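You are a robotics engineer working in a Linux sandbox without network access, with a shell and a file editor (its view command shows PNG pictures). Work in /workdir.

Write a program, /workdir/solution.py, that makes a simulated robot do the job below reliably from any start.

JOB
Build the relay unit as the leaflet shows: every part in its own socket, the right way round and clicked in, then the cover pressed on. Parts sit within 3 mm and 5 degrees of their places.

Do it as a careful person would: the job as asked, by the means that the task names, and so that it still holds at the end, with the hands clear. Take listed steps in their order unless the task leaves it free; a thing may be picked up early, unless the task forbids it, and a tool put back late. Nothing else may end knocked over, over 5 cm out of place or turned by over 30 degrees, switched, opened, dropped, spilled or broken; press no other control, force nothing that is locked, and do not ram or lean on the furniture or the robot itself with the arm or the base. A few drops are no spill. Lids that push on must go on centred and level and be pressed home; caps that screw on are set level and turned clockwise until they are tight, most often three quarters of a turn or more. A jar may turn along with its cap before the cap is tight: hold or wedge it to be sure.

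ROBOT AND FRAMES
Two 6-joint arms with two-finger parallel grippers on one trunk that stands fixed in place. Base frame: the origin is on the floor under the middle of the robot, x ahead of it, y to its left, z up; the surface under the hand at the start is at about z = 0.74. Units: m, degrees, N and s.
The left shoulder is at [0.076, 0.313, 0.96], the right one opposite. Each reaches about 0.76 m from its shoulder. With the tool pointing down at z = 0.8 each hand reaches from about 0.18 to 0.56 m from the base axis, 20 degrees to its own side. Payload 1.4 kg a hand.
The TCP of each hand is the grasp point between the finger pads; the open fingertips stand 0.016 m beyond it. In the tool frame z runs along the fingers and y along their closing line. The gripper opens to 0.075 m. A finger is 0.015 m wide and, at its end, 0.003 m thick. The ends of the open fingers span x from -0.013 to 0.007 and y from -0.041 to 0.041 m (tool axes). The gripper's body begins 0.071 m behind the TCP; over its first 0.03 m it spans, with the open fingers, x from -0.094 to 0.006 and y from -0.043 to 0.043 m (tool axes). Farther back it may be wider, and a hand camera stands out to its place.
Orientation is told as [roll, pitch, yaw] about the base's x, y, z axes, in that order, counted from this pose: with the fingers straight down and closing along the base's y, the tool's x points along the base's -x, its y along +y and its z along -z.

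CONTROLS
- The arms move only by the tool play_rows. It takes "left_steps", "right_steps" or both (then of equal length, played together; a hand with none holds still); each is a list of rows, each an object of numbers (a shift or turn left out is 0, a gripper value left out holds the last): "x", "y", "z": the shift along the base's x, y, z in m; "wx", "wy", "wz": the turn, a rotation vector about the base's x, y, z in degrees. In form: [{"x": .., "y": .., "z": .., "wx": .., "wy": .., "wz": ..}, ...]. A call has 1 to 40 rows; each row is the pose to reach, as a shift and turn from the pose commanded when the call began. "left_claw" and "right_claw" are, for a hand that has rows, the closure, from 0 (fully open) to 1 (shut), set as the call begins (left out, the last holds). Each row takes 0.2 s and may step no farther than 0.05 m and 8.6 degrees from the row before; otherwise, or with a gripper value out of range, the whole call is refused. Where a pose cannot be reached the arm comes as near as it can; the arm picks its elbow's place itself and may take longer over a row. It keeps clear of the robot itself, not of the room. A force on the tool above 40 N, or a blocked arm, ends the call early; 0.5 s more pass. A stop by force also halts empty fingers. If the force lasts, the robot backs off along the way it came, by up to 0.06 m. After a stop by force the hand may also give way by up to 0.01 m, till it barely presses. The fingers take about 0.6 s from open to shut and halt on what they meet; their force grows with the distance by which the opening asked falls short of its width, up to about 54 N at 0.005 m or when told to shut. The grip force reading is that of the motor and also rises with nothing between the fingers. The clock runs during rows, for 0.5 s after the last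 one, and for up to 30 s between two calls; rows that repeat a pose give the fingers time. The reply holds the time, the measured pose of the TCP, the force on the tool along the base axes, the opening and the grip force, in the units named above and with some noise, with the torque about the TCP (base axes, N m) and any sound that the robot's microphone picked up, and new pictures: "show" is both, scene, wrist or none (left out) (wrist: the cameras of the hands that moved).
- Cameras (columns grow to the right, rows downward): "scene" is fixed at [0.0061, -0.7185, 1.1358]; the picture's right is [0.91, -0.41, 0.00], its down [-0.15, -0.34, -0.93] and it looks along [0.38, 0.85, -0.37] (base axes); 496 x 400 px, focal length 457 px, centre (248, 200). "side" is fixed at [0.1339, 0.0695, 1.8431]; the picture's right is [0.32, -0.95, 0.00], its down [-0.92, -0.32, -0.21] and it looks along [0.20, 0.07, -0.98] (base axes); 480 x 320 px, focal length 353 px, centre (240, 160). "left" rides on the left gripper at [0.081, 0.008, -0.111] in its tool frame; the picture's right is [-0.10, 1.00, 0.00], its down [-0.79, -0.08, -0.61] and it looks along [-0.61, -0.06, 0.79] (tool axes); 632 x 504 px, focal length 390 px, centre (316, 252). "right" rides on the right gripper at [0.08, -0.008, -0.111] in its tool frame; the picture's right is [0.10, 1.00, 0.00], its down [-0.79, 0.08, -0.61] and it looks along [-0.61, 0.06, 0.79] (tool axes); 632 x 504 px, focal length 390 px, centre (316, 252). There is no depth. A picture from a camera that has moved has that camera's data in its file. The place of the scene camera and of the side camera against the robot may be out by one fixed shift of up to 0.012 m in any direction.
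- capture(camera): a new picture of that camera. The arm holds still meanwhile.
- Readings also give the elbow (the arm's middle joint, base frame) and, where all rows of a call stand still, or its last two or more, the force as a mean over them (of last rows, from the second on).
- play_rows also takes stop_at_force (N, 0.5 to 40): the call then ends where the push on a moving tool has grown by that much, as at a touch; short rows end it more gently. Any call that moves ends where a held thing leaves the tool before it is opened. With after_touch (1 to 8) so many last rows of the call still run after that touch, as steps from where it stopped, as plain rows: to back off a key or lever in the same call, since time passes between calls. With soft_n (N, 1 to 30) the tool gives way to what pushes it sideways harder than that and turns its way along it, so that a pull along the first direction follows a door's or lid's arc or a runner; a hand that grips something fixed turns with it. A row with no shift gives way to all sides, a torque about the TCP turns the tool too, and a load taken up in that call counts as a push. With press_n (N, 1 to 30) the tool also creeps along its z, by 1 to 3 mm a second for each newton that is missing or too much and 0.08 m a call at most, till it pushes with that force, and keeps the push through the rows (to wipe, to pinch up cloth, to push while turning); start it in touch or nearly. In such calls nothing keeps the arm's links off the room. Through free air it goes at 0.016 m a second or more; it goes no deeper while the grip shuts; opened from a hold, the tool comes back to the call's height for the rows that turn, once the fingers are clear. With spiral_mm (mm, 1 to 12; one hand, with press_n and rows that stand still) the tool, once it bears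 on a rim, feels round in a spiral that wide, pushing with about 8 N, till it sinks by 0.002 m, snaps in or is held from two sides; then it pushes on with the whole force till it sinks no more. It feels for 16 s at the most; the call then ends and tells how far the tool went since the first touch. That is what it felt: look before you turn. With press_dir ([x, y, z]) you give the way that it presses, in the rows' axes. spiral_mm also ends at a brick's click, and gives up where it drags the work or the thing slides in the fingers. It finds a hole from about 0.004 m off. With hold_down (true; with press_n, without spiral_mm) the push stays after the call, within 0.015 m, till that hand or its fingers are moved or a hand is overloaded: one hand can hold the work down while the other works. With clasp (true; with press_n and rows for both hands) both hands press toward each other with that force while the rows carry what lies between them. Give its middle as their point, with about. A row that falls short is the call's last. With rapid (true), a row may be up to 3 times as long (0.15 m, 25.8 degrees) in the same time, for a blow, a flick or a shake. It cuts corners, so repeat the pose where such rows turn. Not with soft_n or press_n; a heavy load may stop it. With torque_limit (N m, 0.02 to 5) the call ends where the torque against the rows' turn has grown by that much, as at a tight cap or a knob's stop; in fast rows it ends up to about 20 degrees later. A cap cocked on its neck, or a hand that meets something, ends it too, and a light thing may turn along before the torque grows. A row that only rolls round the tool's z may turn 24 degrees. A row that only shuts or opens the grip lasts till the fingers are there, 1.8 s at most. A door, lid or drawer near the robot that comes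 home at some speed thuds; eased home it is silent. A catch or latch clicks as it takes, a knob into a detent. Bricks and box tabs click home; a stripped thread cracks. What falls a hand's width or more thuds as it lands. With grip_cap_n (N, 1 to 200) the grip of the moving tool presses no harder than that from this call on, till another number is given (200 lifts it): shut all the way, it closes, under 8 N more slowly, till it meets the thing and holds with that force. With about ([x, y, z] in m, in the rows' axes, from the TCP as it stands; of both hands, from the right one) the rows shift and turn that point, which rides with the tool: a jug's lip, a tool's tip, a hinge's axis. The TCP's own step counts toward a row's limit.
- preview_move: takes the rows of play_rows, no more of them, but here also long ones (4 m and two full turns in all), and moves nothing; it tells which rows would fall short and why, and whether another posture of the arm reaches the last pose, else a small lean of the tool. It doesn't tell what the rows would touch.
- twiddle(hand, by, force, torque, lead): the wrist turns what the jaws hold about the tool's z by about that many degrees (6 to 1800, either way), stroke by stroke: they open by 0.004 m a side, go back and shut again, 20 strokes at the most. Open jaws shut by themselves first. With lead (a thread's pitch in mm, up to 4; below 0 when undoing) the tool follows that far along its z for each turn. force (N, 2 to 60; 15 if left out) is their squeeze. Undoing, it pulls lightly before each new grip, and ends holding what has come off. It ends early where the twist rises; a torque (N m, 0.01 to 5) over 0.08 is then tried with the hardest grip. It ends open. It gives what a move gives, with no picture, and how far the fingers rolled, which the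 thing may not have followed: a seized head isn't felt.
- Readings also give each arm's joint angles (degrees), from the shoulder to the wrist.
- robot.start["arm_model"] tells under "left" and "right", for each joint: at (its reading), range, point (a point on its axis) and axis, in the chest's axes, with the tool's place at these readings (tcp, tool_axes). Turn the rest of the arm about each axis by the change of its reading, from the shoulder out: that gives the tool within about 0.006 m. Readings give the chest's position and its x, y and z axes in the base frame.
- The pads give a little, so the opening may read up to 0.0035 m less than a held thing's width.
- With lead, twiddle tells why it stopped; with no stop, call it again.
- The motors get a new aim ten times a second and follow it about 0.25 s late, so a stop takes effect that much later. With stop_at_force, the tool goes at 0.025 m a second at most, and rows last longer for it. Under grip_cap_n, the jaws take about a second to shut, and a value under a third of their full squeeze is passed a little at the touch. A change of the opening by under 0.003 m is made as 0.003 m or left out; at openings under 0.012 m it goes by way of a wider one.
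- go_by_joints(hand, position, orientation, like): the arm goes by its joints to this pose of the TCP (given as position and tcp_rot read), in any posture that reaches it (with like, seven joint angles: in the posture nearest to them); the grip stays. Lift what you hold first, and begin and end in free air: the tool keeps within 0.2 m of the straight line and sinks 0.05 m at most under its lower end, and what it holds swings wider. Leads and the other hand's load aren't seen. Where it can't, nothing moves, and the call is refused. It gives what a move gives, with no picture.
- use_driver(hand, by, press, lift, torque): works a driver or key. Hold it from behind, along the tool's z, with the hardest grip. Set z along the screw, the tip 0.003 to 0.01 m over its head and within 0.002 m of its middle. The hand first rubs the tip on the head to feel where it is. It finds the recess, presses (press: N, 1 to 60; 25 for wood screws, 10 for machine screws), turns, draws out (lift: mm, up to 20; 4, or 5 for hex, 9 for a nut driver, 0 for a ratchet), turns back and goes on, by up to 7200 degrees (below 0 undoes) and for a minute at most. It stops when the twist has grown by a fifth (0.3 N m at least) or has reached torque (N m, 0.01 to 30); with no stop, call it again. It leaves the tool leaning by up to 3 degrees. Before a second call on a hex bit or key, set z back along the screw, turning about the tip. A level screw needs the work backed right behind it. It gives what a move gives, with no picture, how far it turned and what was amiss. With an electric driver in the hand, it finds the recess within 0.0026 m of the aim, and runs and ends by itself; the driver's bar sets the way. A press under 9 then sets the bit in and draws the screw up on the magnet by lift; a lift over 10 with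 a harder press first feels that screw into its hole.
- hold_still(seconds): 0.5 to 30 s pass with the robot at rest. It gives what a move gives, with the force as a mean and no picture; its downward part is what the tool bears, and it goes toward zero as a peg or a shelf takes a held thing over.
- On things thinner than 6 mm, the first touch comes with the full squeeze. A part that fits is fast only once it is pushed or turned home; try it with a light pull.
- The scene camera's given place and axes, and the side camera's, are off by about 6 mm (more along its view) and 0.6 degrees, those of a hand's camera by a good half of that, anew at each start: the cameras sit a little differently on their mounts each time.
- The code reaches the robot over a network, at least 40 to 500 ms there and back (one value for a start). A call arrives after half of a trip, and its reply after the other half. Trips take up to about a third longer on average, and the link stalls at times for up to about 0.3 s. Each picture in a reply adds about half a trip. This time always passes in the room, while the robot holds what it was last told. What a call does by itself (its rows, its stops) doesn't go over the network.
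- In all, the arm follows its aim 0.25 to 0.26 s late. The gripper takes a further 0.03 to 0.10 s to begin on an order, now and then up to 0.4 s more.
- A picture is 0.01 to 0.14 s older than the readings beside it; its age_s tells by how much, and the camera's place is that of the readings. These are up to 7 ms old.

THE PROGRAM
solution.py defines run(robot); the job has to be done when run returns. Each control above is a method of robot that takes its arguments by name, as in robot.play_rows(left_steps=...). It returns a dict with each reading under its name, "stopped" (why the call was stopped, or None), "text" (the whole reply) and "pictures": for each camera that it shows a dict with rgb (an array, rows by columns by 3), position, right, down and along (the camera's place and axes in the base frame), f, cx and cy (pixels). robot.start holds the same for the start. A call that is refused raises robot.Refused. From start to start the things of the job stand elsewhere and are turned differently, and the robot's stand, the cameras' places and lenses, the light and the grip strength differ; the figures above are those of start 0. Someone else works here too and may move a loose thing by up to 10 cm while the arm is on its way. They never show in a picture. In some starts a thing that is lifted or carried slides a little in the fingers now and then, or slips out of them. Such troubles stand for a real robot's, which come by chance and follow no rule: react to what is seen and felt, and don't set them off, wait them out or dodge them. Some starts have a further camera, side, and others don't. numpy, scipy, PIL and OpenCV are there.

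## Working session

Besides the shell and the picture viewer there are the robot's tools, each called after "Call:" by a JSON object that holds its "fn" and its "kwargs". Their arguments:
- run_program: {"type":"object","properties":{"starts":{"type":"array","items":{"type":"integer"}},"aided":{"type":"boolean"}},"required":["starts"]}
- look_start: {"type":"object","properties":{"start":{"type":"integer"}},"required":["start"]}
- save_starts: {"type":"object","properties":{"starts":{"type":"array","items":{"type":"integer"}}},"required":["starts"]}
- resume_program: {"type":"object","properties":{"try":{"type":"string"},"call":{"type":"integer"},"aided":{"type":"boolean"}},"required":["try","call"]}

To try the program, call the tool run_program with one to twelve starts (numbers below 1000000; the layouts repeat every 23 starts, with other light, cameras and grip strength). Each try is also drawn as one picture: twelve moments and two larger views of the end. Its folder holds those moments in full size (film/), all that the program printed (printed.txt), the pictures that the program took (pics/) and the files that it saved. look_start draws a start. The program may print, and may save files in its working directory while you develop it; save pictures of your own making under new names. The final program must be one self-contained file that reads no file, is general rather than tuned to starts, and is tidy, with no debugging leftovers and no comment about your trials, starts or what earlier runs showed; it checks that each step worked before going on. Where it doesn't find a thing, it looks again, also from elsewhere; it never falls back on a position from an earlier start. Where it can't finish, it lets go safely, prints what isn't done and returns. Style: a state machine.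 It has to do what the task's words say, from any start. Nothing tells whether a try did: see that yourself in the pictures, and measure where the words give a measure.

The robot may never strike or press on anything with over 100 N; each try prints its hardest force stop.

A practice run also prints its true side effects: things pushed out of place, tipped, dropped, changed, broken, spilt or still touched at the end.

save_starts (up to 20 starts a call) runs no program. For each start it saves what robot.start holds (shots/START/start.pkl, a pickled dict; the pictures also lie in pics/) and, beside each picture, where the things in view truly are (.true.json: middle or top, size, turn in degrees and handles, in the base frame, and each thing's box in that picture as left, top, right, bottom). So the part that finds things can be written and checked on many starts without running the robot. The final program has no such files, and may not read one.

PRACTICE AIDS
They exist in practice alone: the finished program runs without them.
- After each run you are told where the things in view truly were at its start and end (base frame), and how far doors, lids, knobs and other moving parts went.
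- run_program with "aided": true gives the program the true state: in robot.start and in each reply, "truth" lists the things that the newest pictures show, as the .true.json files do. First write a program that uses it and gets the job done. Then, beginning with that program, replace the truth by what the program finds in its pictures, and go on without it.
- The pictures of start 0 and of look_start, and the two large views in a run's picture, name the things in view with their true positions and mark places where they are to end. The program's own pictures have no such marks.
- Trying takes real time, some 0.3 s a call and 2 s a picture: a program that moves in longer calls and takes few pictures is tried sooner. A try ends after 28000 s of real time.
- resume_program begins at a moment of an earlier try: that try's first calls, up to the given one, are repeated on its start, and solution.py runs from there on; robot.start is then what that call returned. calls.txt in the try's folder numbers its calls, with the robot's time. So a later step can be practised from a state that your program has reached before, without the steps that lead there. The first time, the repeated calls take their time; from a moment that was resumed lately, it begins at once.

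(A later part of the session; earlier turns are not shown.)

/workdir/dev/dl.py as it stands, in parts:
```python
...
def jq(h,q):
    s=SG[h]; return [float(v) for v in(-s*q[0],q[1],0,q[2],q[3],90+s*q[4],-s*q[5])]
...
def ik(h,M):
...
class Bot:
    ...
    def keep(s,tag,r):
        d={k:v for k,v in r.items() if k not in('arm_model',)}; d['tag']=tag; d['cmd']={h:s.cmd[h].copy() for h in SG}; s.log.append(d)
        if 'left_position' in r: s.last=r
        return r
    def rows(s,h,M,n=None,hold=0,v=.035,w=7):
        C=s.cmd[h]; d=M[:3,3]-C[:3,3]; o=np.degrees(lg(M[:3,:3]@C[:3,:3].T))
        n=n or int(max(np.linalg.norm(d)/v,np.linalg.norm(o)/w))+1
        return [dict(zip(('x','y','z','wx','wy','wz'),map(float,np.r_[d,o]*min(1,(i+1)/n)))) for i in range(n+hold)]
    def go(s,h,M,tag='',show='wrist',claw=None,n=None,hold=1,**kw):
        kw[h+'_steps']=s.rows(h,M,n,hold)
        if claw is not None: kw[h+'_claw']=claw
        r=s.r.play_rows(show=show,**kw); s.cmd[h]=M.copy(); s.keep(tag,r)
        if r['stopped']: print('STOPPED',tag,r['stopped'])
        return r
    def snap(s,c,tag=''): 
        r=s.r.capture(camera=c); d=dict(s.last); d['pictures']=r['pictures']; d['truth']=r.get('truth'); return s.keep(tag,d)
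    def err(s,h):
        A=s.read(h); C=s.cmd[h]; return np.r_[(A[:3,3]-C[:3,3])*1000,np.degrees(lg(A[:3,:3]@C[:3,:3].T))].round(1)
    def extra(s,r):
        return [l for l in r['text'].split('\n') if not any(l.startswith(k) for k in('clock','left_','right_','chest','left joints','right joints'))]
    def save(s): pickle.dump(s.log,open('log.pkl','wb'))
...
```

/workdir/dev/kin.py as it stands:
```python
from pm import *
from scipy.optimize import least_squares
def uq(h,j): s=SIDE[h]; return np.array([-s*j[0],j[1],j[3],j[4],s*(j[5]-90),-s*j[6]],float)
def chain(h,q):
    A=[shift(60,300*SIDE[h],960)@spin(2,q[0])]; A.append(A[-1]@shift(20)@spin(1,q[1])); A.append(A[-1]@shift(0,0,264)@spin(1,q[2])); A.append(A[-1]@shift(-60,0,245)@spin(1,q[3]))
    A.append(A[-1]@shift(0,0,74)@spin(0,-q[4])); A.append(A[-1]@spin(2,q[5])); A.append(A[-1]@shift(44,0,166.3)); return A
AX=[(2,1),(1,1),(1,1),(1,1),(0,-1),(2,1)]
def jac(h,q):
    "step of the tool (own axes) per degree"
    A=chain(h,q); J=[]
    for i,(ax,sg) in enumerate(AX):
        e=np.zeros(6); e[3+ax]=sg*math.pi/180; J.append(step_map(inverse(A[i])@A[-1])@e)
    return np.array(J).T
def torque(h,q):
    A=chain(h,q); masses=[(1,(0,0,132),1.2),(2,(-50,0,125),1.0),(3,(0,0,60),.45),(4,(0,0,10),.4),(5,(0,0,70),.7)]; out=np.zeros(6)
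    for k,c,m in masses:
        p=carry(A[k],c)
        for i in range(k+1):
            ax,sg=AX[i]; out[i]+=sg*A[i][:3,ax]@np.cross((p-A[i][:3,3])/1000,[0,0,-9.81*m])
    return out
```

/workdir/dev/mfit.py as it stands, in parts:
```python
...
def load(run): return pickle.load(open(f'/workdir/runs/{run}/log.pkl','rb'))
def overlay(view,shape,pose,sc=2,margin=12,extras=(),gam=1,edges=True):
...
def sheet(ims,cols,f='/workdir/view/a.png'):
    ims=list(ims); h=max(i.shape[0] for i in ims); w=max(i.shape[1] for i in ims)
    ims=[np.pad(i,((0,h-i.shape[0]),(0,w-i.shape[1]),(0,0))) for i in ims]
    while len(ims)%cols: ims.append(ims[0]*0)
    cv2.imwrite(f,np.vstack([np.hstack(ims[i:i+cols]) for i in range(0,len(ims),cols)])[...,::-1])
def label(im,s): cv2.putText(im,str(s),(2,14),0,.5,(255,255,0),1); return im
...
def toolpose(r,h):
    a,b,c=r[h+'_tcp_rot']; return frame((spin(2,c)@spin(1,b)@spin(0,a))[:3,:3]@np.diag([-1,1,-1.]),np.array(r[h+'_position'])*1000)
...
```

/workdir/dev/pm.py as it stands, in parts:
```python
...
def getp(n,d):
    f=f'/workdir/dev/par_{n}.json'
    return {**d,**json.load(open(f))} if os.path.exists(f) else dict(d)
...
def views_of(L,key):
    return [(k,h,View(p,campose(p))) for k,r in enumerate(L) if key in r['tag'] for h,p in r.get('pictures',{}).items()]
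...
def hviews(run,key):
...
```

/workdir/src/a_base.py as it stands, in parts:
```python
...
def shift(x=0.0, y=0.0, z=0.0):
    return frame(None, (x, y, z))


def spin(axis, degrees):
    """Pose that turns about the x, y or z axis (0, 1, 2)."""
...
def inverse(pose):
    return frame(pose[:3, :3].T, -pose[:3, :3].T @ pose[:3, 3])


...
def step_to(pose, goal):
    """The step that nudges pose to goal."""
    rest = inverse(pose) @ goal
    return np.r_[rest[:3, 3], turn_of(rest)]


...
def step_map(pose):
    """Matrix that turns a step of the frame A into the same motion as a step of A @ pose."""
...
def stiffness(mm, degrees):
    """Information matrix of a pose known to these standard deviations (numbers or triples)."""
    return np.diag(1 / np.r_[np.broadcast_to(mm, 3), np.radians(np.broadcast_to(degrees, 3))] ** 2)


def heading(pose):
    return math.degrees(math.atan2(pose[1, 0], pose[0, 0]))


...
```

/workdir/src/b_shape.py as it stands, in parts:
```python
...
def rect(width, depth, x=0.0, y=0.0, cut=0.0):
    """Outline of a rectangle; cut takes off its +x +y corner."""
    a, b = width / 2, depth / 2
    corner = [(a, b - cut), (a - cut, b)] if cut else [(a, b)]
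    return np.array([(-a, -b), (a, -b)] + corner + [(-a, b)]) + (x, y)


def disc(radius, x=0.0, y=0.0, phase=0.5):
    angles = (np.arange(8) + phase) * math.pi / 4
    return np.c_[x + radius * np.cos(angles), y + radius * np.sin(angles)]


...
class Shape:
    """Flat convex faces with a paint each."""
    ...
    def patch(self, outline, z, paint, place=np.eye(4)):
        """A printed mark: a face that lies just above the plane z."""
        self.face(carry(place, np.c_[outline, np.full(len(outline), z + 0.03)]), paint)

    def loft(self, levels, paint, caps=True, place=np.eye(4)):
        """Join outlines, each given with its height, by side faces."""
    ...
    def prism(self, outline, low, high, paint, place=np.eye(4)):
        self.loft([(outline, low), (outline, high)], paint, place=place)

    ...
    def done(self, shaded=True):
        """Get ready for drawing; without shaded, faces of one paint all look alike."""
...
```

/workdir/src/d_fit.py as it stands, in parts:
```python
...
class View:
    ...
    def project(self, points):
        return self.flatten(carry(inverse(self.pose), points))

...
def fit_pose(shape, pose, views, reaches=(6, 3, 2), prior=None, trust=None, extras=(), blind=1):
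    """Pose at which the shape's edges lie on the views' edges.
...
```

```bash
cd /workdir/dev; cat > t8.py <<'E'
from kin import *
P=pickle.load(open('pn.pkl','rb')); SC=np.array([1,1,1,57.3,57.3,57.3])
def feats(h,q,rec,prev,kinds):
    J=jac(h,q); tq=torque(h,q); F=[];S=[]
    if 'o' in kinds: F.append(J); S+=[2]*6
    if 'k' in kinds: F.append((J*tq)[:,1:5]); S+=[.5,.5,1,1]
    if 'b' in kinds: F.append((J*np.tanh(tq/.05))[:,3:]); S+=[1]*3
    if 'g' in kinds: F.append(J*np.radians(q-[0,45,60,60,0,0])); S+=[1]*6
    if 'd' in kinds: F.append(J*np.sign(q-prev)); S+=[.5]*6
    if 'm' in kinds: F.append(np.eye(6)/SC[:,None]); S+=[1.5,.5,1.5,.4,.4,.4]
    if 'B' in kinds: F.append(step_map(inverse(chain(h,q*0)[0])@chain(h,q)[-1])/SC); S+=[3,3,3,.5,.5,.5]
    return np.hstack(F),S
for kinds in ('o','om','okm','okbm','okdm','okgm','okmB','okgmB'):
  print(kinds)
  for s in (1,4,8):
    D=[(k[2],v) for k,v in P.items() if k[0]==s and v[1]>.8]
    N0=shift(*np.mean([d[0][:2,3] for h,d in D],0),740)@spin(2,np.mean([heading(d[0]) for h,d in D]))
    A=[];b=[];prev={h:np.zeros(6) for h in SIDE}; W=1/np.array([.3,.3,.3,.1,.1,.1])
    for h,(pose,q,info,cam,m,rec) in D:
        T=toolpose(rec,h); true=N0@inverse(pose)@T; e=step_to(T,true); qq=uq(h,rec[h+'_joint angles'])
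        F,S=feats(h,qq,rec,prev[h],kinds); prev[h]=qq; n=len(S); Z=F*0
        A.append(np.hstack([F if h=='left' else Z,Z if h=='left' else F,-step_map(inverse(N0)@T)[:,[0,1,2,5]]/[1,1,1,57.3]])*(SC*W)[:,None]); b.append(e*SC*W)
    A=np.vstack(A); b=np.concatenate(b); S=np.array(S+S+[20,20,1,5.])
    x=np.linalg.solve(A.T@A+np.diag(1/S**2),A.T@b); r=(b-A@x).reshape(-1,6)/W
    print('  ',s,'res',r.std(0),'nest',x[-4:])
    if kinds in('om','okm','okdm','okgmB'): print('      L',x[:n],'\n      R',x[n:2*n])
E
python t8.py
```

```text
o
   1 res [0.91 0.87 0.85 0.14 0.19 0.13] nest [13.58  1.72  4.22 -1.78]
   4 res [1.34 1.4  1.75 0.35 0.14 0.19] nest [15.75  4.56  4.73  0.79]
   8 res [1.   0.97 0.94 0.16 0.17 0.15] nest [ -0.38 -10.99   4.77   3.18]
om
   1 res [0.76 0.69 0.81 0.09 0.17 0.12] nest [13.79  2.63  2.4  -1.82]
      L [-0.92  0.07  0.15 -2.14  0.07 -0.31  1.97 -0.12 -0.24  0.1   0.03  0.05] 
      R [-1.87  0.34  0.13  0.86  0.7   1.17  2.14 -0.03  0.08 -0.12  0.1   0.06]
   4 res [0.93 1.28 1.8  0.31 0.17 0.19] nest [15.61  5.83  1.98  0.88]
      L [-1.28 -0.59  0.95 -3.43  0.81 -2.79  2.18  0.12  0.46 -0.21  0.18 -0.17] 
      R [-1.89  0.6  -0.16  1.05  0.83 -1.94  2.7   0.04  0.6   0.06  0.08 -0.1 ]
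   8 res [0.76 0.75 0.82 0.15 0.17 0.16] nest [ -1.14 -10.     0.94   3.4 ]
      L [ 1.15 -0.06  1.12  0.88 -1.47 -1.87  2.   -0.25  0.03 -0.08 -0.02  0.05] 
      R [ 0.02  0.89 -0.92  2.11  0.44 -3.97  2.73  0.31  1.1  -0.06  0.11 -0.31]
okm
   1 res [0.75 0.64 0.78 0.09 0.15 0.13] nest [14.24  2.23  3.36 -1.87]
      L [-0.99 -0.42 -0.35 -1.82  0.07 -0.32  0.04  0.04  0.43  0.32  1.96 -0.08  0.53  0.1  -0.02  0.03] 
      R [-1.89 -0.38  0.11  1.13  0.71  1.21  0.04 -0.01  0.42  0.89  2.06 -0.01  1.15 -0.11  0.03  0.05]
   4 res [0.93 1.28 1.75 0.3  0.17 0.19] nest [16.02  6.44  0.14  0.85]
      L [-1.28 -0.09 -2.41 -3.52  0.81 -2.77 -0.02  0.61 -0.43  0.05  2.07  0.11  0.47 -0.2   0.17 -0.16] 
      R [-1.97  0.86  1.43  0.82  0.83 -1.99 -0.02 -0.28  0.36  0.28  2.77  0.03  1.33  0.05  0.05 -0.09]
   8 res [0.71 0.67 0.8  0.13 0.16 0.16] nest [-1.2  -9.95  1.66  3.39]
      L [ 1.16 -0.77 -0.88  1.17 -1.47 -1.81  0.06  0.34  0.23  0.03  1.95 -0.16  0.65 -0.09 -0.06  0.01] 
      R [ 0.    0.61 -1.57  2.4   0.48 -3.98  0.02  0.05  0.6   0.59  2.58  0.28  2.02 -0.04  0.04 -0.3 ]
okbm
   1 res [0.75 0.63 0.78 0.09 0.14 0.13] nest [14.34  2.24  2.83 -1.87]
   4 res [0.87 1.11 1.75 0.24 0.17 0.19] nest [16.06  6.9  -1.81  0.85]
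   8 res [0.68 0.68 0.79 0.13 0.15 0.16] nest [-1.35 -9.99  1.47  3.4 ]
okdm
   1 res [0.69 0.61 0.75 0.09 0.15 0.11] nest [14.23  2.48  3.67 -1.88]
      L [-0.98 -0.31 -0.61 -1.76  0.07 -0.31  0.03  0.07  0.42  0.22 -0.02  0.03  0.04  0.03 -0.02 -0.08  1.98 -0.07  0.33  0.1  -0.01  0.02] 
      R [-1.89 -0.41 -0.7   1.13  0.7   1.18  0.05  0.13  0.28  0.8  -0.06 -0.05 -0.04 -0.05 -0.03 -0.03  1.96 -0.08  0.48 -0.1   0.04  0.08]
   4 res [0.92 1.17 1.69 0.25 0.18 0.17] nest [16.48  6.92  1.19  0.78]
      L [-1.3  -0.43 -5.55 -3.03  0.82 -2.86  0.03  1.07 -0.54 -0.18 -0.02  0.03  0.11 -0.1  -0.05 -0.19  2.18  0.08  0.44 -0.19  0.16 -0.15] 
      R [-2.02  0.67  1.05  1.    0.81 -1.99  0.01 -0.26  0.45  0.52 -0.05 -0.07 -0.02 -0.04  0.06  0.03  2.72 -0.05  0.75  0.07  0.03 -0.06]
   8 res [0.71 0.6  0.8  0.12 0.16 0.15] nest [-0.55 -9.53  1.79  3.32]
      L [ 1.11 -0.51 -2.05  1.24 -1.47 -1.81  0.06  0.52  0.11 -0.01 -0.04  0.01  0.03 -0.03 -0.   -0.08  1.86 -0.15  0.19 -0.09 -0.05  0.  ] 
      R [-0.07  0.62 -1.13  2.36  0.5  -4.06  0.02 -0.02  0.6   0.91 -0.02 -0.02 -0.04 -0.01  0.05 -0.03  2.57  0.2   1.79 -0.01  0.03 -0.26]
okgm
   1 res [0.72 0.62 0.75 0.1  0.14 0.13] nest [13.5   1.51  1.65 -1.78]
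   4 res [0.83 1.21 1.51 0.26 0.16 0.18] nest [15.81  5.87  1.67  0.89]
   8 res [0.65 0.64 0.74 0.12 0.15 0.15] nest [-1.17 -9.92  1.75  3.41]
okmB
   1 res [0.64 0.5  0.27 0.09 0.11 0.09] nest [12.89  1.36  0.57 -1.68]
   4 res [0.72 1.23 1.52 0.29 0.1  0.14] nest [14.06  5.23  0.22  1.05]
   8 res [0.51 0.51 0.25 0.1  0.09 0.1 ] nest [ -1.23 -11.01   0.71   3.4 ]
okgmB
   1 res [0.61 0.5  0.26 0.09 0.1  0.1 ] nest [12.38  1.25  0.25 -1.63]
      L [-0.77 -1.12  1.09 -1.94 -0.5  -0.54  0.09 -0.2   0.72  0.96  0.27 -0.28  0.    0.15  0.36  0.    2.25  0.09  1.62  0.06 -0.01 -0.07 -0.37  2.07 -2.37  0.52 -0.46 -0.05] 
      R [-1.45  0.1   0.59  0.66  1.09  1.38  0.04 -0.08  0.91  0.89  0.12  0.    0.14  0.56 -0.1   0.01  2.1  -0.17  2.1  -0.1  -0.    0.14  1.08 -1.57 -0.21 -0.23 -0.49 -0.09]
   4 res [0.64 1.16 1.28 0.25 0.1  0.13] nest [12.65  4.49  0.95  1.16]
      L [-1.26 -8.2   5.24 -2.62  0.39 -2.9   0.85 -0.88  0.21  0.84 -0.44 -4.85 -0.52 -0.98 -0.78  0.07  1.12  0.28 -1.21 -0.21 -0.05 -0.26 -1.6   1.22 -8.21 -0.76 -1.99 -0.08] 
      R [-1.47  0.86  1.37  0.74  1.41 -1.83 -0.03 -0.26  0.71  0.23  0.08  0.24  0.19  0.49  0.08 -0.04  2.72 -0.16  1.3   0.06  0.04  0.01  1.03 -0.21  0.15 -0.67 -0.38 -0.09]
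   8 res [0.51 0.5  0.23 0.1  0.09 0.09] nest [ -1.01 -10.67   0.83   3.38]
      L [ 0.89 -2.11  2.3   1.7  -2.19 -1.88  0.19 -0.32  0.83  0.46 -0.23 -0.77 -0.02  0.04 -0.03  0.02  1.85  0.02 -0.27 -0.09 -0.09 -0.09  0.62  0.52 -5.44  0.52 -0.8   0.06] 
      R [ 0.13  0.45 -0.55  2.52  0.81 -3.94  0.02 -0.17  0.51  0.33 -0.13 -0.03  0.08 -0.08 -0.   -0.02  2.56  0.17  1.19 -0.02  0.05 -0.24 -0.27 -0.72 -1.92 -0.46 -0.03  0.01]
```

```bash
cd /workdir
cat > solution.py <<'E'
import sys; sys.path.insert(0,'/workdir/dev')
from dl import *
def joints(b,h,M):
    e=Rot.from_matrix(M[:3,:3]@D).as_euler('xyz',degrees=True)
    r=b.r.go_by_joints(hand=h,position=list(map(float,M[:3,3])),orientation=list(map(float,e)),like=jq(h,ik(h,M))); b.cmd[h]=M.copy(); b.keep('joints',r); print(h,'joints',b.err(h),r['stopped'],r['clock'])
def run(robot):
    b=Bot(robot); H=np.array([.38,0,.93])
    zl=np.array([.5,-.707,-.5]); zr=np.array([.5,.707,-.5])
    xl=-zr; L=T(np.c_[xl,np.cross(zl,xl),zl],H)
    for s in(1,-1):
        yr=s*zl; R=T(np.c_[np.cross(yr,zr),yr,zr],H); print(ik('left',L),ik('right',R))
        if ik('right',R) is not None and R[2,0]>0: break
    joints(b,'right',R@T(None,[0,0,-.16])); joints(b,'left',L@T(None,[0,0,-.012]))
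    b.go('left',b.cmd['left'],'l',claw=.45,show='none')
    for d in (.1,.07,.05,.04,.03,.02,.012):
        M=R@T(None,[0,0,-d])
        print('PREVIEW',robot.preview_move(right_steps=b.rows('right',M))['text'][:300])
        r=b.go('right',M,f'd{d}',claw=.65,show='wrist'); b.snap('left',f'd{d}')
        print(d,b.err('right'),b.err('left'),r['right_contact_force'],b.extra(r))
    b.save()
E
python -c "
import sys; sys.path.insert(0,'dev')
from dl import *
H=np.array([.38,0,.93]); zl=np.array([.5,-.707,-.5]); zr=np.array([.5,.707,-.5])
xl=-zr; L=T(np.c_[xl,np.cross(zl,xl),zl],H)
for s in(1,-1):
    yr=s*zl; R=T(np.c_[np.cross(yr,zr),yr,zr],H); print(ik('left',L),ik('right',R),ik('right',R@T(None,[0,0,-.16])),R[2,0])
"
```

```text
[ -30.3096   10.8567  141.2596  -29.7355  -20.9789 -112.4698] None None 0.707
[ -30.3096   10.8567  141.2596  -29.7355  -20.9789 -112.4698] [ 34.247    6.6906 130.5415 -15.5831  17.6402  24.6813] [ 20.2405 -29.8853 138.6902  16.2085  29.3643  16.3021] -0.707
```

```bash
cd /workdir; sed -i 's/ and R\[2,0\]>0: break/: break/' solution.py
```

```text
(no output)
```

Call:
{"fn": "run_program", "kwargs": {"starts": [1]}}

```text
start 1: the program ran to its end; ended at 13 s after 24 calls; force stops 0; side effects: none; picture: runs/008_start1/film.png
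truly, at the start (base frame, m): relay board middle [0.343, 0.224, 0.769], turned -97.0 degrees; orange relay middle [0.404, 0.448, 0.746], turned 36.0 degrees; red fuse middle [0.582, -0.049, 0.742], turned -61.0 degrees; terminal block middle [0.577, -0.273, 0.748], turned -138.0 degrees; blue relay middle [0.498, 0.286, 0.763], turned -94.0 degrees; yellow fuse middle [0.489, -0.355, 0.75], turned -113.0 degrees; terminal block middle [0.433, -0.249, 0.755], turned -74.0 degrees; blue relay middle [0.536, 0.236, 0.754], turned 93.0 degrees; blue fuse middle [0.476, -0.154, 0.747], turned 52.0 degrees; terminal block middle [0.329, -0.071, 0.748], turned 83.0 degrees; orange relay middle [0.501, 0.334, 0.763], turned -94.0 degrees; green fuse middle [0.572, 0.055, 0.742], turned -80.0 degrees; terminal block middle [0.573, -0.317, 0.747], turned -44.0 degrees; radio module middle [0.57, 0.32, 0.756], turned 79.0 degrees; heat sink middle [0.57, 0.156, 0.75], turned 109.0 degrees; clear cover middle [0.304, -0.269, 0.763], turned -115.0 degrees
truly, at the end (base frame, m): relay board middle [0.343, 0.224, 0.769], turned -97.0 degrees; orange relay middle [0.404, 0.448, 0.746], turned 36.0 degrees; red fuse middle [0.582, -0.049, 0.742], turned -61.0 degrees; terminal block middle [0.577, -0.273, 0.748], turned -138.0 degrees; blue relay middle [0.498, 0.286, 0.763], turned -94.0 degrees; yellow fuse middle [0.489, -0.355, 0.75], turned -113.0 degrees; terminal block middle [0.433, -0.249, 0.755], turned -74.0 degrees; blue relay middle [0.536, 0.236, 0.754], turned 93.0 degrees; blue fuse middle [0.476, -0.154, 0.747], turned 52.0 degrees; terminal block middle [0.329, -0.071, 0.748], turned 83.0 degrees; orange relay middle [0.501, 0.334, 0.763], turned -94.0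 degrees; green fuse middle [0.572, 0.055, 0.742], turned -80.0 degrees; terminal block middle [0.573, -0.317, 0.747], turned -44.0 degrees; radio module middle [0.57, 0.32, 0.756], turned 79.0 degrees; heat sink middle [0.57, 0.156, 0.75], turned 109.0 degrees; clear cover middle [0.304, -0.269, 0.763], turned -115.0 degrees
[ -30.3096   10.8567  141.2596  -29.7355  -20.9789 -112.4698] None
[ -30.3096   10.8567  141.2596  -29.7355  -20.9789 -112.4698] [ 34.247    6.6906 130.5415 -15.5831  17.6402  24.6813]
right joints [ 2.2 -1.1  0.5 -0.1 -0.1 -0.2] None 1.4
left joints [ 2.   0.1  2.4 -0.1 -0.2  0.3] None 3.0
PREVIEW every row is in reach
0.1 [-1.1 -0.8 -0.  -0.1 -0.1  0.2] [ 0.3  0.1  1.1 -0.  -0.4  0.1] [-0.6, -0.7, 0.1] []
PREVIEW every row is in reach
0.07 [-1.6 -2.2 -1.9 -0.2 -0.   0.2] [ 0.2  0.1  1.1 -0.  -0.4  0.1] [-1.1, -0.4, -0.2] []
PREVIEW every row is in reach
0.05 [-1.2 -1.3 -2.2 -0.1 -0.   0.2] [ 0.2  0.1  1.  -0.  -0.4  0.1] [-1.2, -1.3, -0.7] []
PREVIEW every row is in reach
0.04 [-0.2 -0.9 -1.6 -0.1 -0.1  0.2] [ 0.3  0.1  1.  -0.  -0.4  0.1] [0.6, -0.1, -1.2] []
PREVIEW every row is in reach
0.03 [-0.5 -1.1 -1.3 -0.1 -0.1  0.3] [ 0.2  0.1  1.  -0.  -0.4  0.1] [0.1, -0.6, 0.5] []
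PREVIEW every row is in reach
0.02 [-1.2 -1.2 -2.3 -0.2 -0.   0.2] [ 0.2  0.1  1.  -0.  -0.4  0.1] [-1.2, -1.3, -0.3] []
PREVIEW every row is in reach
0.012 [-0.9 -0.7 -1.1 -0.1 -0.1  0.3] [ 0.2  0.1  1.  -0.  -0.4  0.1] [-1.0, -1.0, 0.4] []
```

```bash
cd /workdir/dev; python -c "
from pm import *
L=load('008_start1')
V=[v for k,h,v in views_of(L,'d0.')]
sheet([v.rgb for v in V[-2:]],2)"
```

```text
(no output)
```

View /workdir/view/a.png

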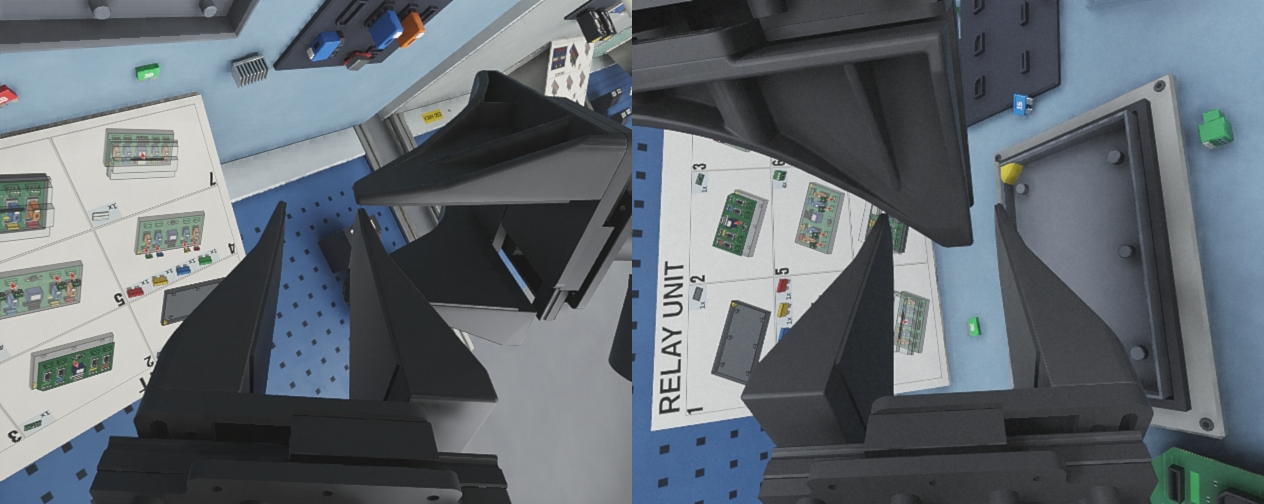

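```bash
cd /workdir/dev; cat >> pm.py <<'E'
def part_views(word,runs=(1,4,8)):
    "(view, truth entry) of the close-ups"
    out=[]
    for s in runs:
        t0=load(f'007_start{s}')[0]['truth']
        for v in hviews(f'007_start{s}',word):
            name,i=v.rec['tag'].split(':'); c=[t for t in v.rec['truth'] if t['name']==name]
            if not c: continue
            t=min(c,key=lambda t:np.linalg.norm(np.subtract(t['centre'],t0[int(i)]['centre'])))
            px=v.project(np.array(t['centre'])*1000)
            if (px>30).all() and px[0]<600 and px[1]<330: v.key=(s,int(i)); v.t=t; out.append(v)
    return out
def crop(v,at,half=60,sc=3):
    x,y=v.project(at).astype(int); im=np.pad(v.rgb,((200,200),(200,200),(0,0)))[y+200-half:y+200+half,x+200-half:x+200+half]
    return cv2.resize(im,None,fx=sc,fy=sc,interpolation=cv2.INTER_CUBIC)
E
python -c "
from pm import *
V=part_views(' relay')
sheet([label(crop(v,np.array(v.t['centre'])*1000,62,2.5),str(v.key)+str(v.t['tilt'])) for v in V[:16]+V[16:32:4]],4)"
```

```text
(no output)
```

View /workdir/view/a.png

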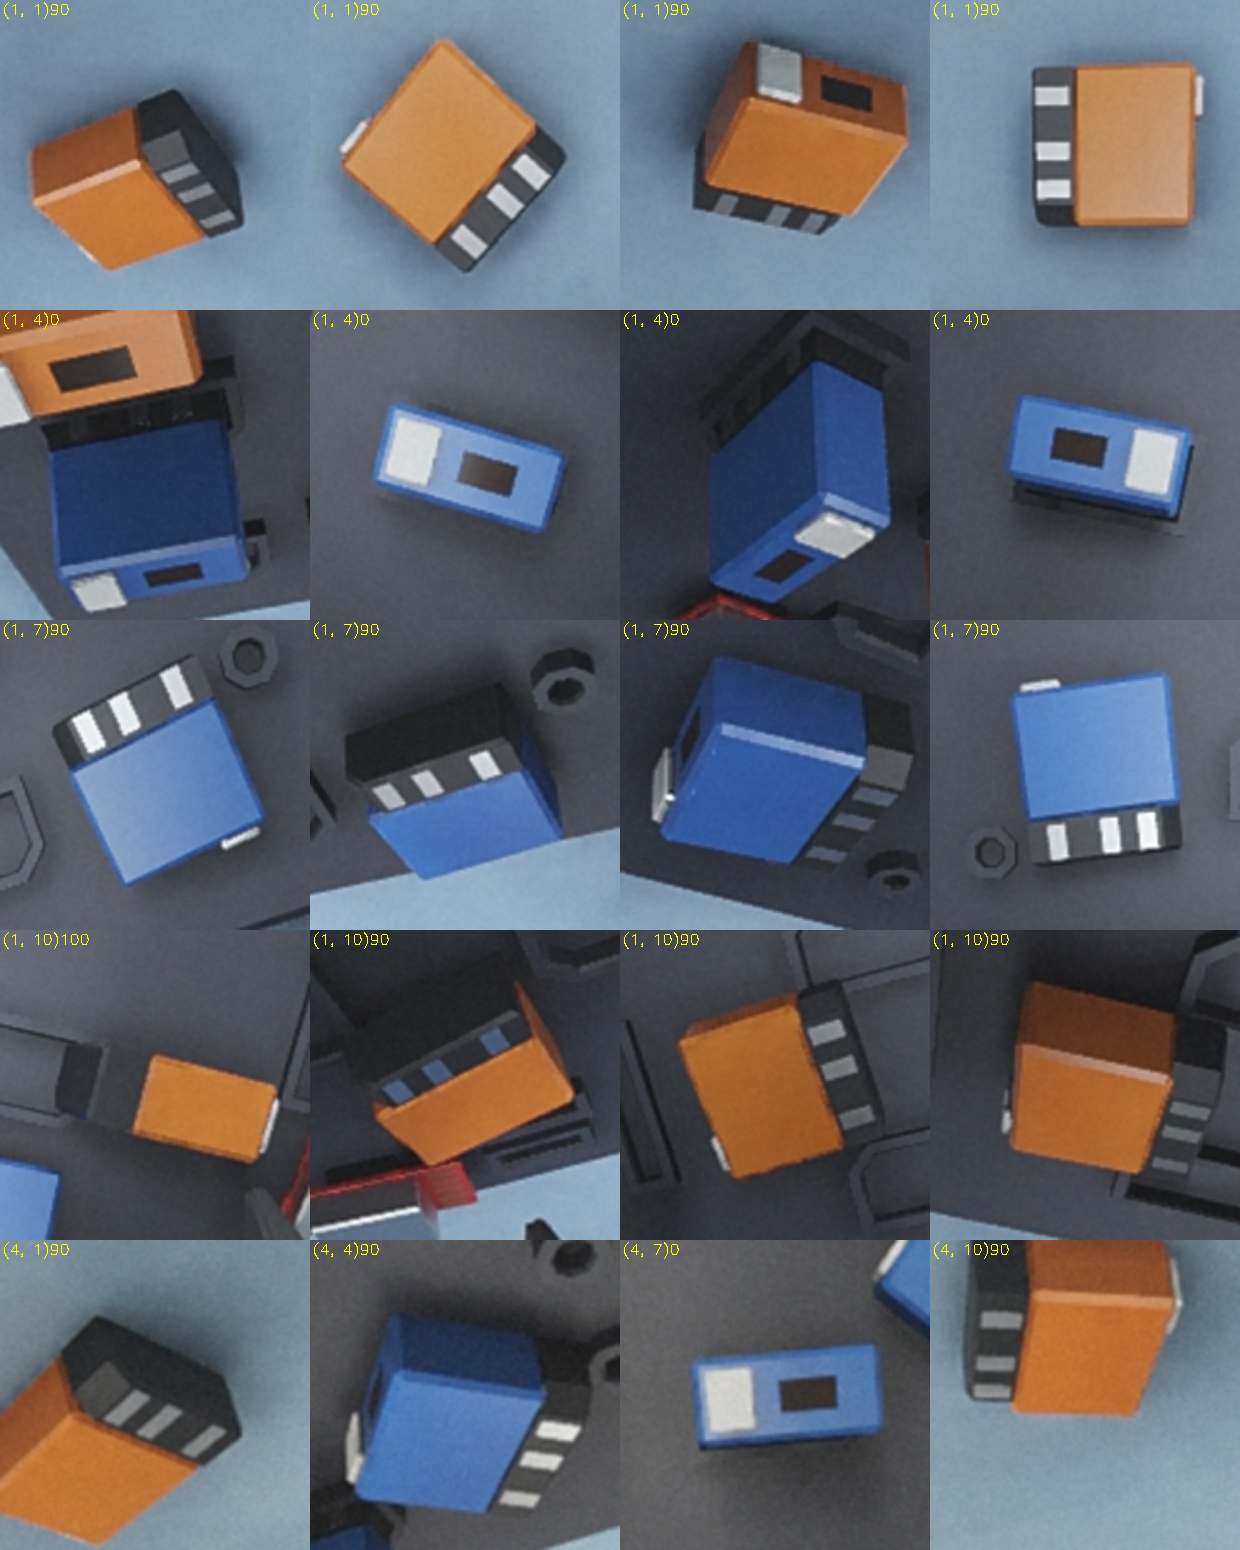

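```bash
cd /workdir/dev; python -c "
from pm import *
V=part_views('terminal block'); F=part_views(' fuse')
f=lambda V,h,s:[label(crop(v,np.array(v.t['centre'])*1000,h,s),str(v.key)+str(v.t['tilt'])) for v in V]
sheet(f(V[:18],42,2.5)+f(F[:24:2],42,2.5),6)
R=part_views('radio'); S=part_views('heat sink')
sheet(f(R,62,2)+f(S,62,2),5,'/workdir/view/b.png')"
```

```text
(no output)
```

View /workdir/view/a.png

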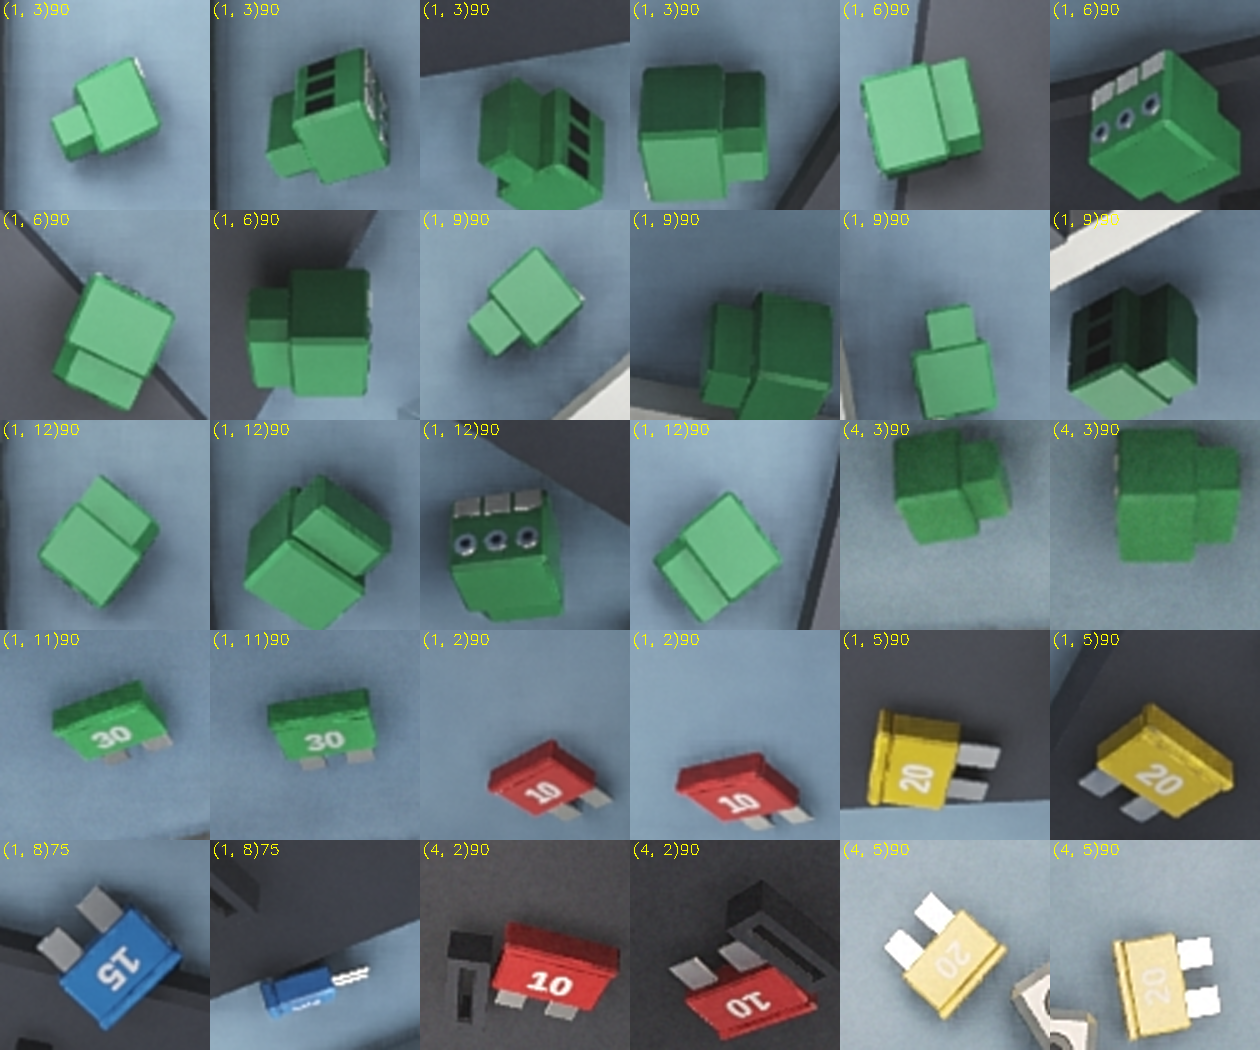

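View /workdir/view/b.png

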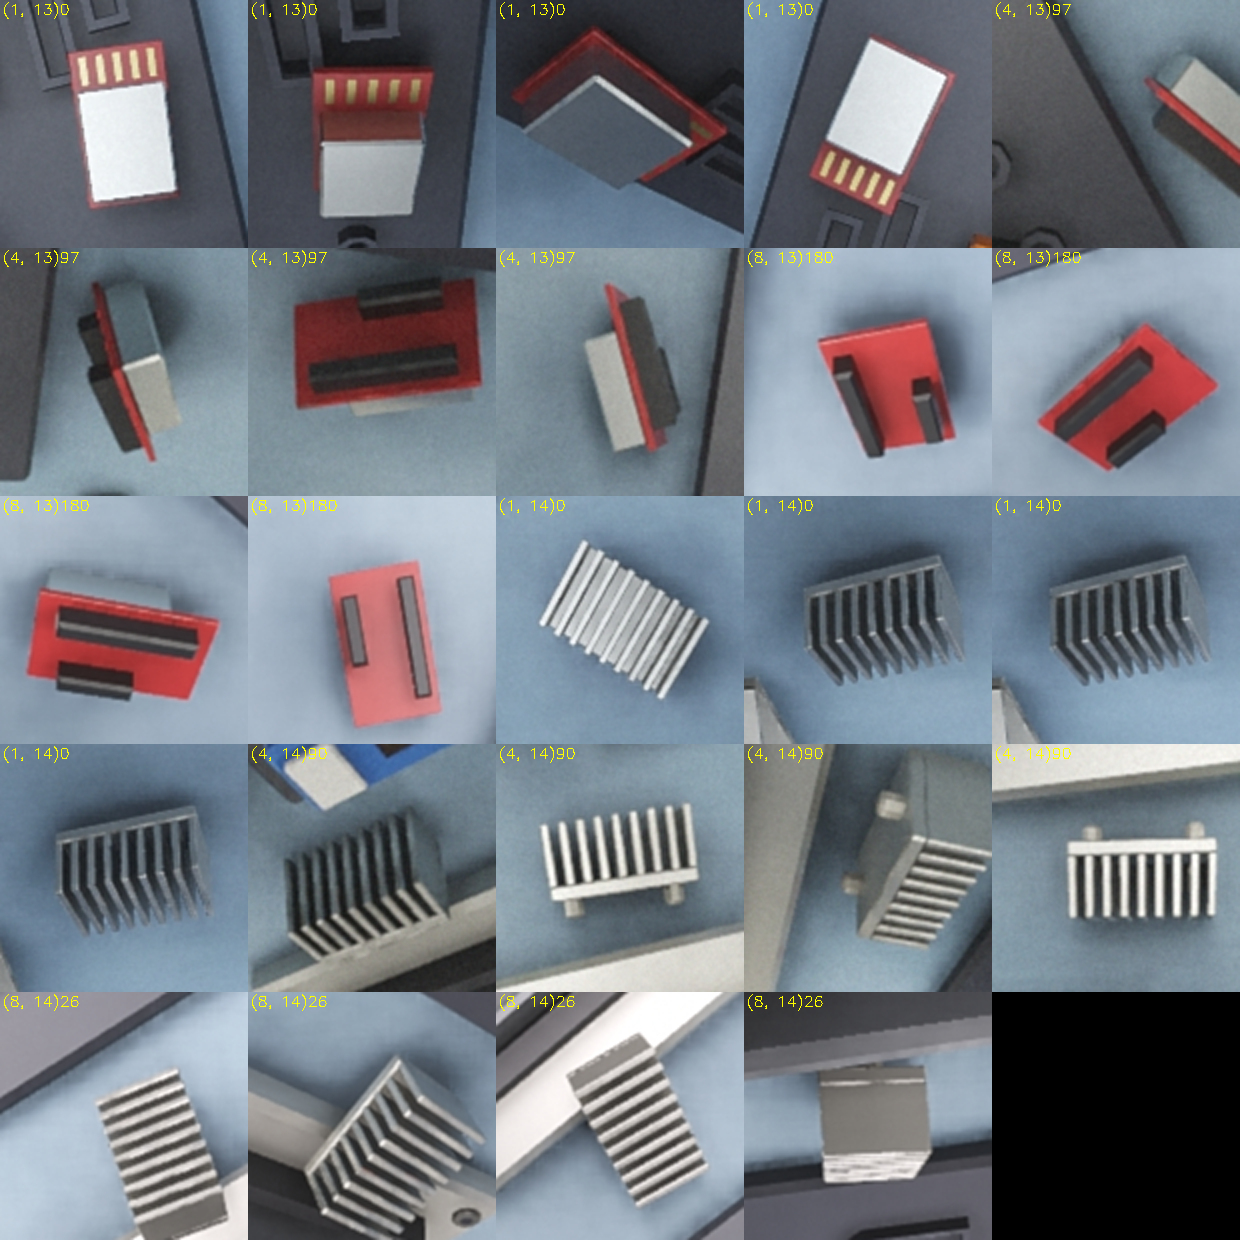

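```bash
cd /workdir/dev; cat > parts.py <<'E'
from kin import *
def bevelled(s,w,d,lo,hi,b,paint,x=0,y=0):
    def ring(w,d,c):
        a,e=w/2,d/2; return np.array([(-a+c,-e),(a-c,-e),(a,-e+c),(a,e-c),(a-c,e),(-a+c,e),(-a,e-c),(-a,-e+c)])+(x,y)
    i=ring(w-2*b,d-2*b,.02); o=ring(w,d,b); s.loft([(i,lo),(o,lo+b),(o,hi-b),(i,hi)],paint)
RELAY0=dict(w=13,d=29,ph=8,pw=13,pd=29,cut=4,h=30,b=.8,lw=9,ld=7,ly=-9.5,lh=1.3,ww=6,wd=9,wy=2,c0=-9.5,c1=.5,c2=7.5,cw=3.5,ch=6,cz=4)
def relay(p,c):
    p=NS(**p); s=Shape(); s.prism(rect(p.pw,p.pd,cut=p.cut),0,p.ph+p.b,'black'); bevelled(s,p.w,p.d,p.ph,p.h,p.b,c)
    s.prism(rect(p.lw,p.ld,0,p.ly),p.h,p.h+p.lh,'white'); s.patch(rect(p.ww,p.wd,0,p.wy),p.h,'black')
    for sg in(1,-1):
        for y in(p.c0,p.c1,p.c2): s.patch(rect(p.ch,p.cw,-sg*p.cz,y),p.pw/2,'metal',spin(1,90*sg))
    return s.done()
BLOCK0=dict(w=16,d=14,ph=7,pw=15,pd=8,py=0,cut=3,h=19,b=.6,sx=5,sy=1.5,sr=1.8,hr=.9,tw=4.2,td=3,ty=-5.3,th=.4,ow=3.8,oh=4.5,oz=12.5)
def block(p,c):
    p=NS(**p); s=Shape(); s.prism(rect(p.pw,p.pd,0,p.py,p.cut),0,p.ph,'green'); bevelled(s,p.w,p.d,p.ph,p.h,p.b,'green')
    for x in(-p.sx,0,p.sx):
        s.patch(disc(p.sr,x,p.sy),p.h,'metal'); s.patch(disc(p.hr,x,p.sy),p.h+.03,'black'); s.prism(rect(p.tw,p.td,x,p.ty),p.h-.5,p.h+p.th,'white')
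        s.patch(rect(p.ow,p.oh,x,p.oz),p.d/2,'black',spin(0,90))
    return s.done()
FUSE0=dict(w=17.5,d=4.4,ph=7,hz=17,hw=19,hd=5,h=19,bx=4.7,bw=5,bd=.8)
def fuse(p,c):
    p=NS(**p); s=Shape(); s.prism(rect(p.w,p.d),p.ph,p.hz,c); s.prism(rect(p.hw,p.hd),p.hz,p.h,c)
    for x in(-p.bx,p.bx): s.prism(rect(p.bw,p.bd,x),0,p.ph,'metal')
    return s.done()
RADIO0=dict(w=36,d=22,ph=6,t=1.6,lw=28.6,hd=4.5,hy=7,sw=16.6,sx=-4,cw=24,cd=19,cx=-4.5,h=15,gx=13,gl=6,gw=1.8,gp=3.9)
def radio(p,c):
    p=NS(**p); s=Shape(); s.prism(rect(p.lw,p.hd,0,-p.hy),0,p.ph,'black'); s.prism(rect(p.sw,p.hd,p.sx,p.hy),0,p.ph,'black')
    s.prism(rect(p.w,p.d),p.ph,p.ph+p.t,'red'); s.prism(rect(p.cw,p.cd,p.cx),p.ph+p.t,p.h,'metal')
    for i in range(-2,3): s.patch(rect(p.gl,p.gw,p.gx,i*p.gp),p.ph+p.t,'gold')
    return s.done()
SINK0=dict(w=32,d=20,ph=4,t=3,h=20,fp=3.8,fw=1.6,fd=20,px=11.5,pr=2.1)
def sink(p,c):
    p=NS(**p); s=Shape(); s.prism(rect(p.w,p.d),p.ph,p.ph+p.t,'metal')
    for x in(-p.px,p.px): s.prism(disc(p.pr,x),0,p.ph,'metal')
    for i in range(-4,5): s.prism(rect(p.fw,p.fd,i*p.fp),p.ph+p.t,p.h,'fin')
    return s.done()
PAINT['fin']=(185,188,192)
KINDS={'relay':(relay,RELAY0,' relay',('h',)),'block':(block,BLOCK0,'terminal',('h',)),'fuse':(fuse,FUSE0,' fuse',('h',)),'radio':(radio,RADIO0,'radio',('h',)),'sink':(sink,SINK0,'heat',('h',))}
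FACES=[np.eye(4),spin(0,180),spin(0,90),spin(0,-90),spin(1,90),spin(1,-90)]
E
cat > t9.py <<'E'
from parts import *
R={}
for kind,(build,P0,word,fixed) in KINDS.items():
    V=part_views(word); par=getp(kind,P0); ims=[]
    for v in V:
        t=v.t; c=t['name'].split()[0]; c=c if c in PAINT else 'green'; sh=build(par,c); at=np.array(t['centre'])*1000; best=[]
        faces=FACES[:1] if t['tilt']<45 else FACES[1:2] if t['tilt']>135 else FACES[2:]
        for F in faces:
            for a in range(0,360,90):
                p0=shift(*at)@spin(2,t['yaw']+a)@F@shift(*-sh.middle)
                best.append(fit_pose(sh,p0,[v],(24,12,5,2),trust=stiffness(8,10),blind=3))
        f=max(best,key=lambda f:f.quality); R[kind,v.key,v.k]=f.pose,f.quality
        ims.append(label(cv2.resize(overlay(v,sh,f.pose,2),(130,130)),'%.2f'%f.quality))
    print(kind,np.array([R[kind,v.key,v.k][1] for v in V]))
    R[kind]=ims
sheet(sum([R.pop(k)[:20] for k in KINDS],[]),10)
pickle.dump(R,open('pp.pkl','wb'))
E
time python t9.py
```

```text
relay [0.89 0.87 0.85 0.9  0.82 0.9  0.85 0.91 0.9  0.85 0.81 0.9  0.88 0.87 0.87 0.85 0.88 0.88 0.89 0.87 0.82 0.88 0.67 0.89 0.9  0.81 0.91 0.81 0.66 0.85 0.85 0.89 0.88
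 0.89 0.9  0.61 0.89 0.86 0.9  0.88 0.88 0.88 0.88 0.87]
block [0.75 0.76 0.86 0.84 0.88 0.82 0.88 0.81 0.81 0.76 0.83 0.66 0.82 0.84 0.72 0.83 0.79 0.81 0.81 0.84 0.88 0.8  0.87 0.76 0.79 0.78 0.82 0.79 0.59 0.58 0.84 0.86 0.86
 0.72 0.86 0.83 0.82 0.68 0.81 0.83]
fuse [0.87 0.87 0.87 0.88 0.91 0.91 0.91 0.79 0.88 0.92 0.91 0.9  0.91 0.81 0.71 0.81 0.9  0.9  0.81 0.92 0.78 0.55 0.69 0.92 0.88 0.87 0.86 0.79 0.88 0.9  0.86 0.75 0.86
 0.63 0.87 0.6  0.83 0.84]
radio [0.92 0.83 0.78 0.92 0.48 0.84 0.85 0.89 0.79 0.89 0.85 0.84]
sink [0.71 0.48 0.57 0.62 0.49 0.9  0.47 0.64 0.74 0.36 0.8  0.54]
real	0m52.466s
user	0m51.662s
sys	0m0.780s
```

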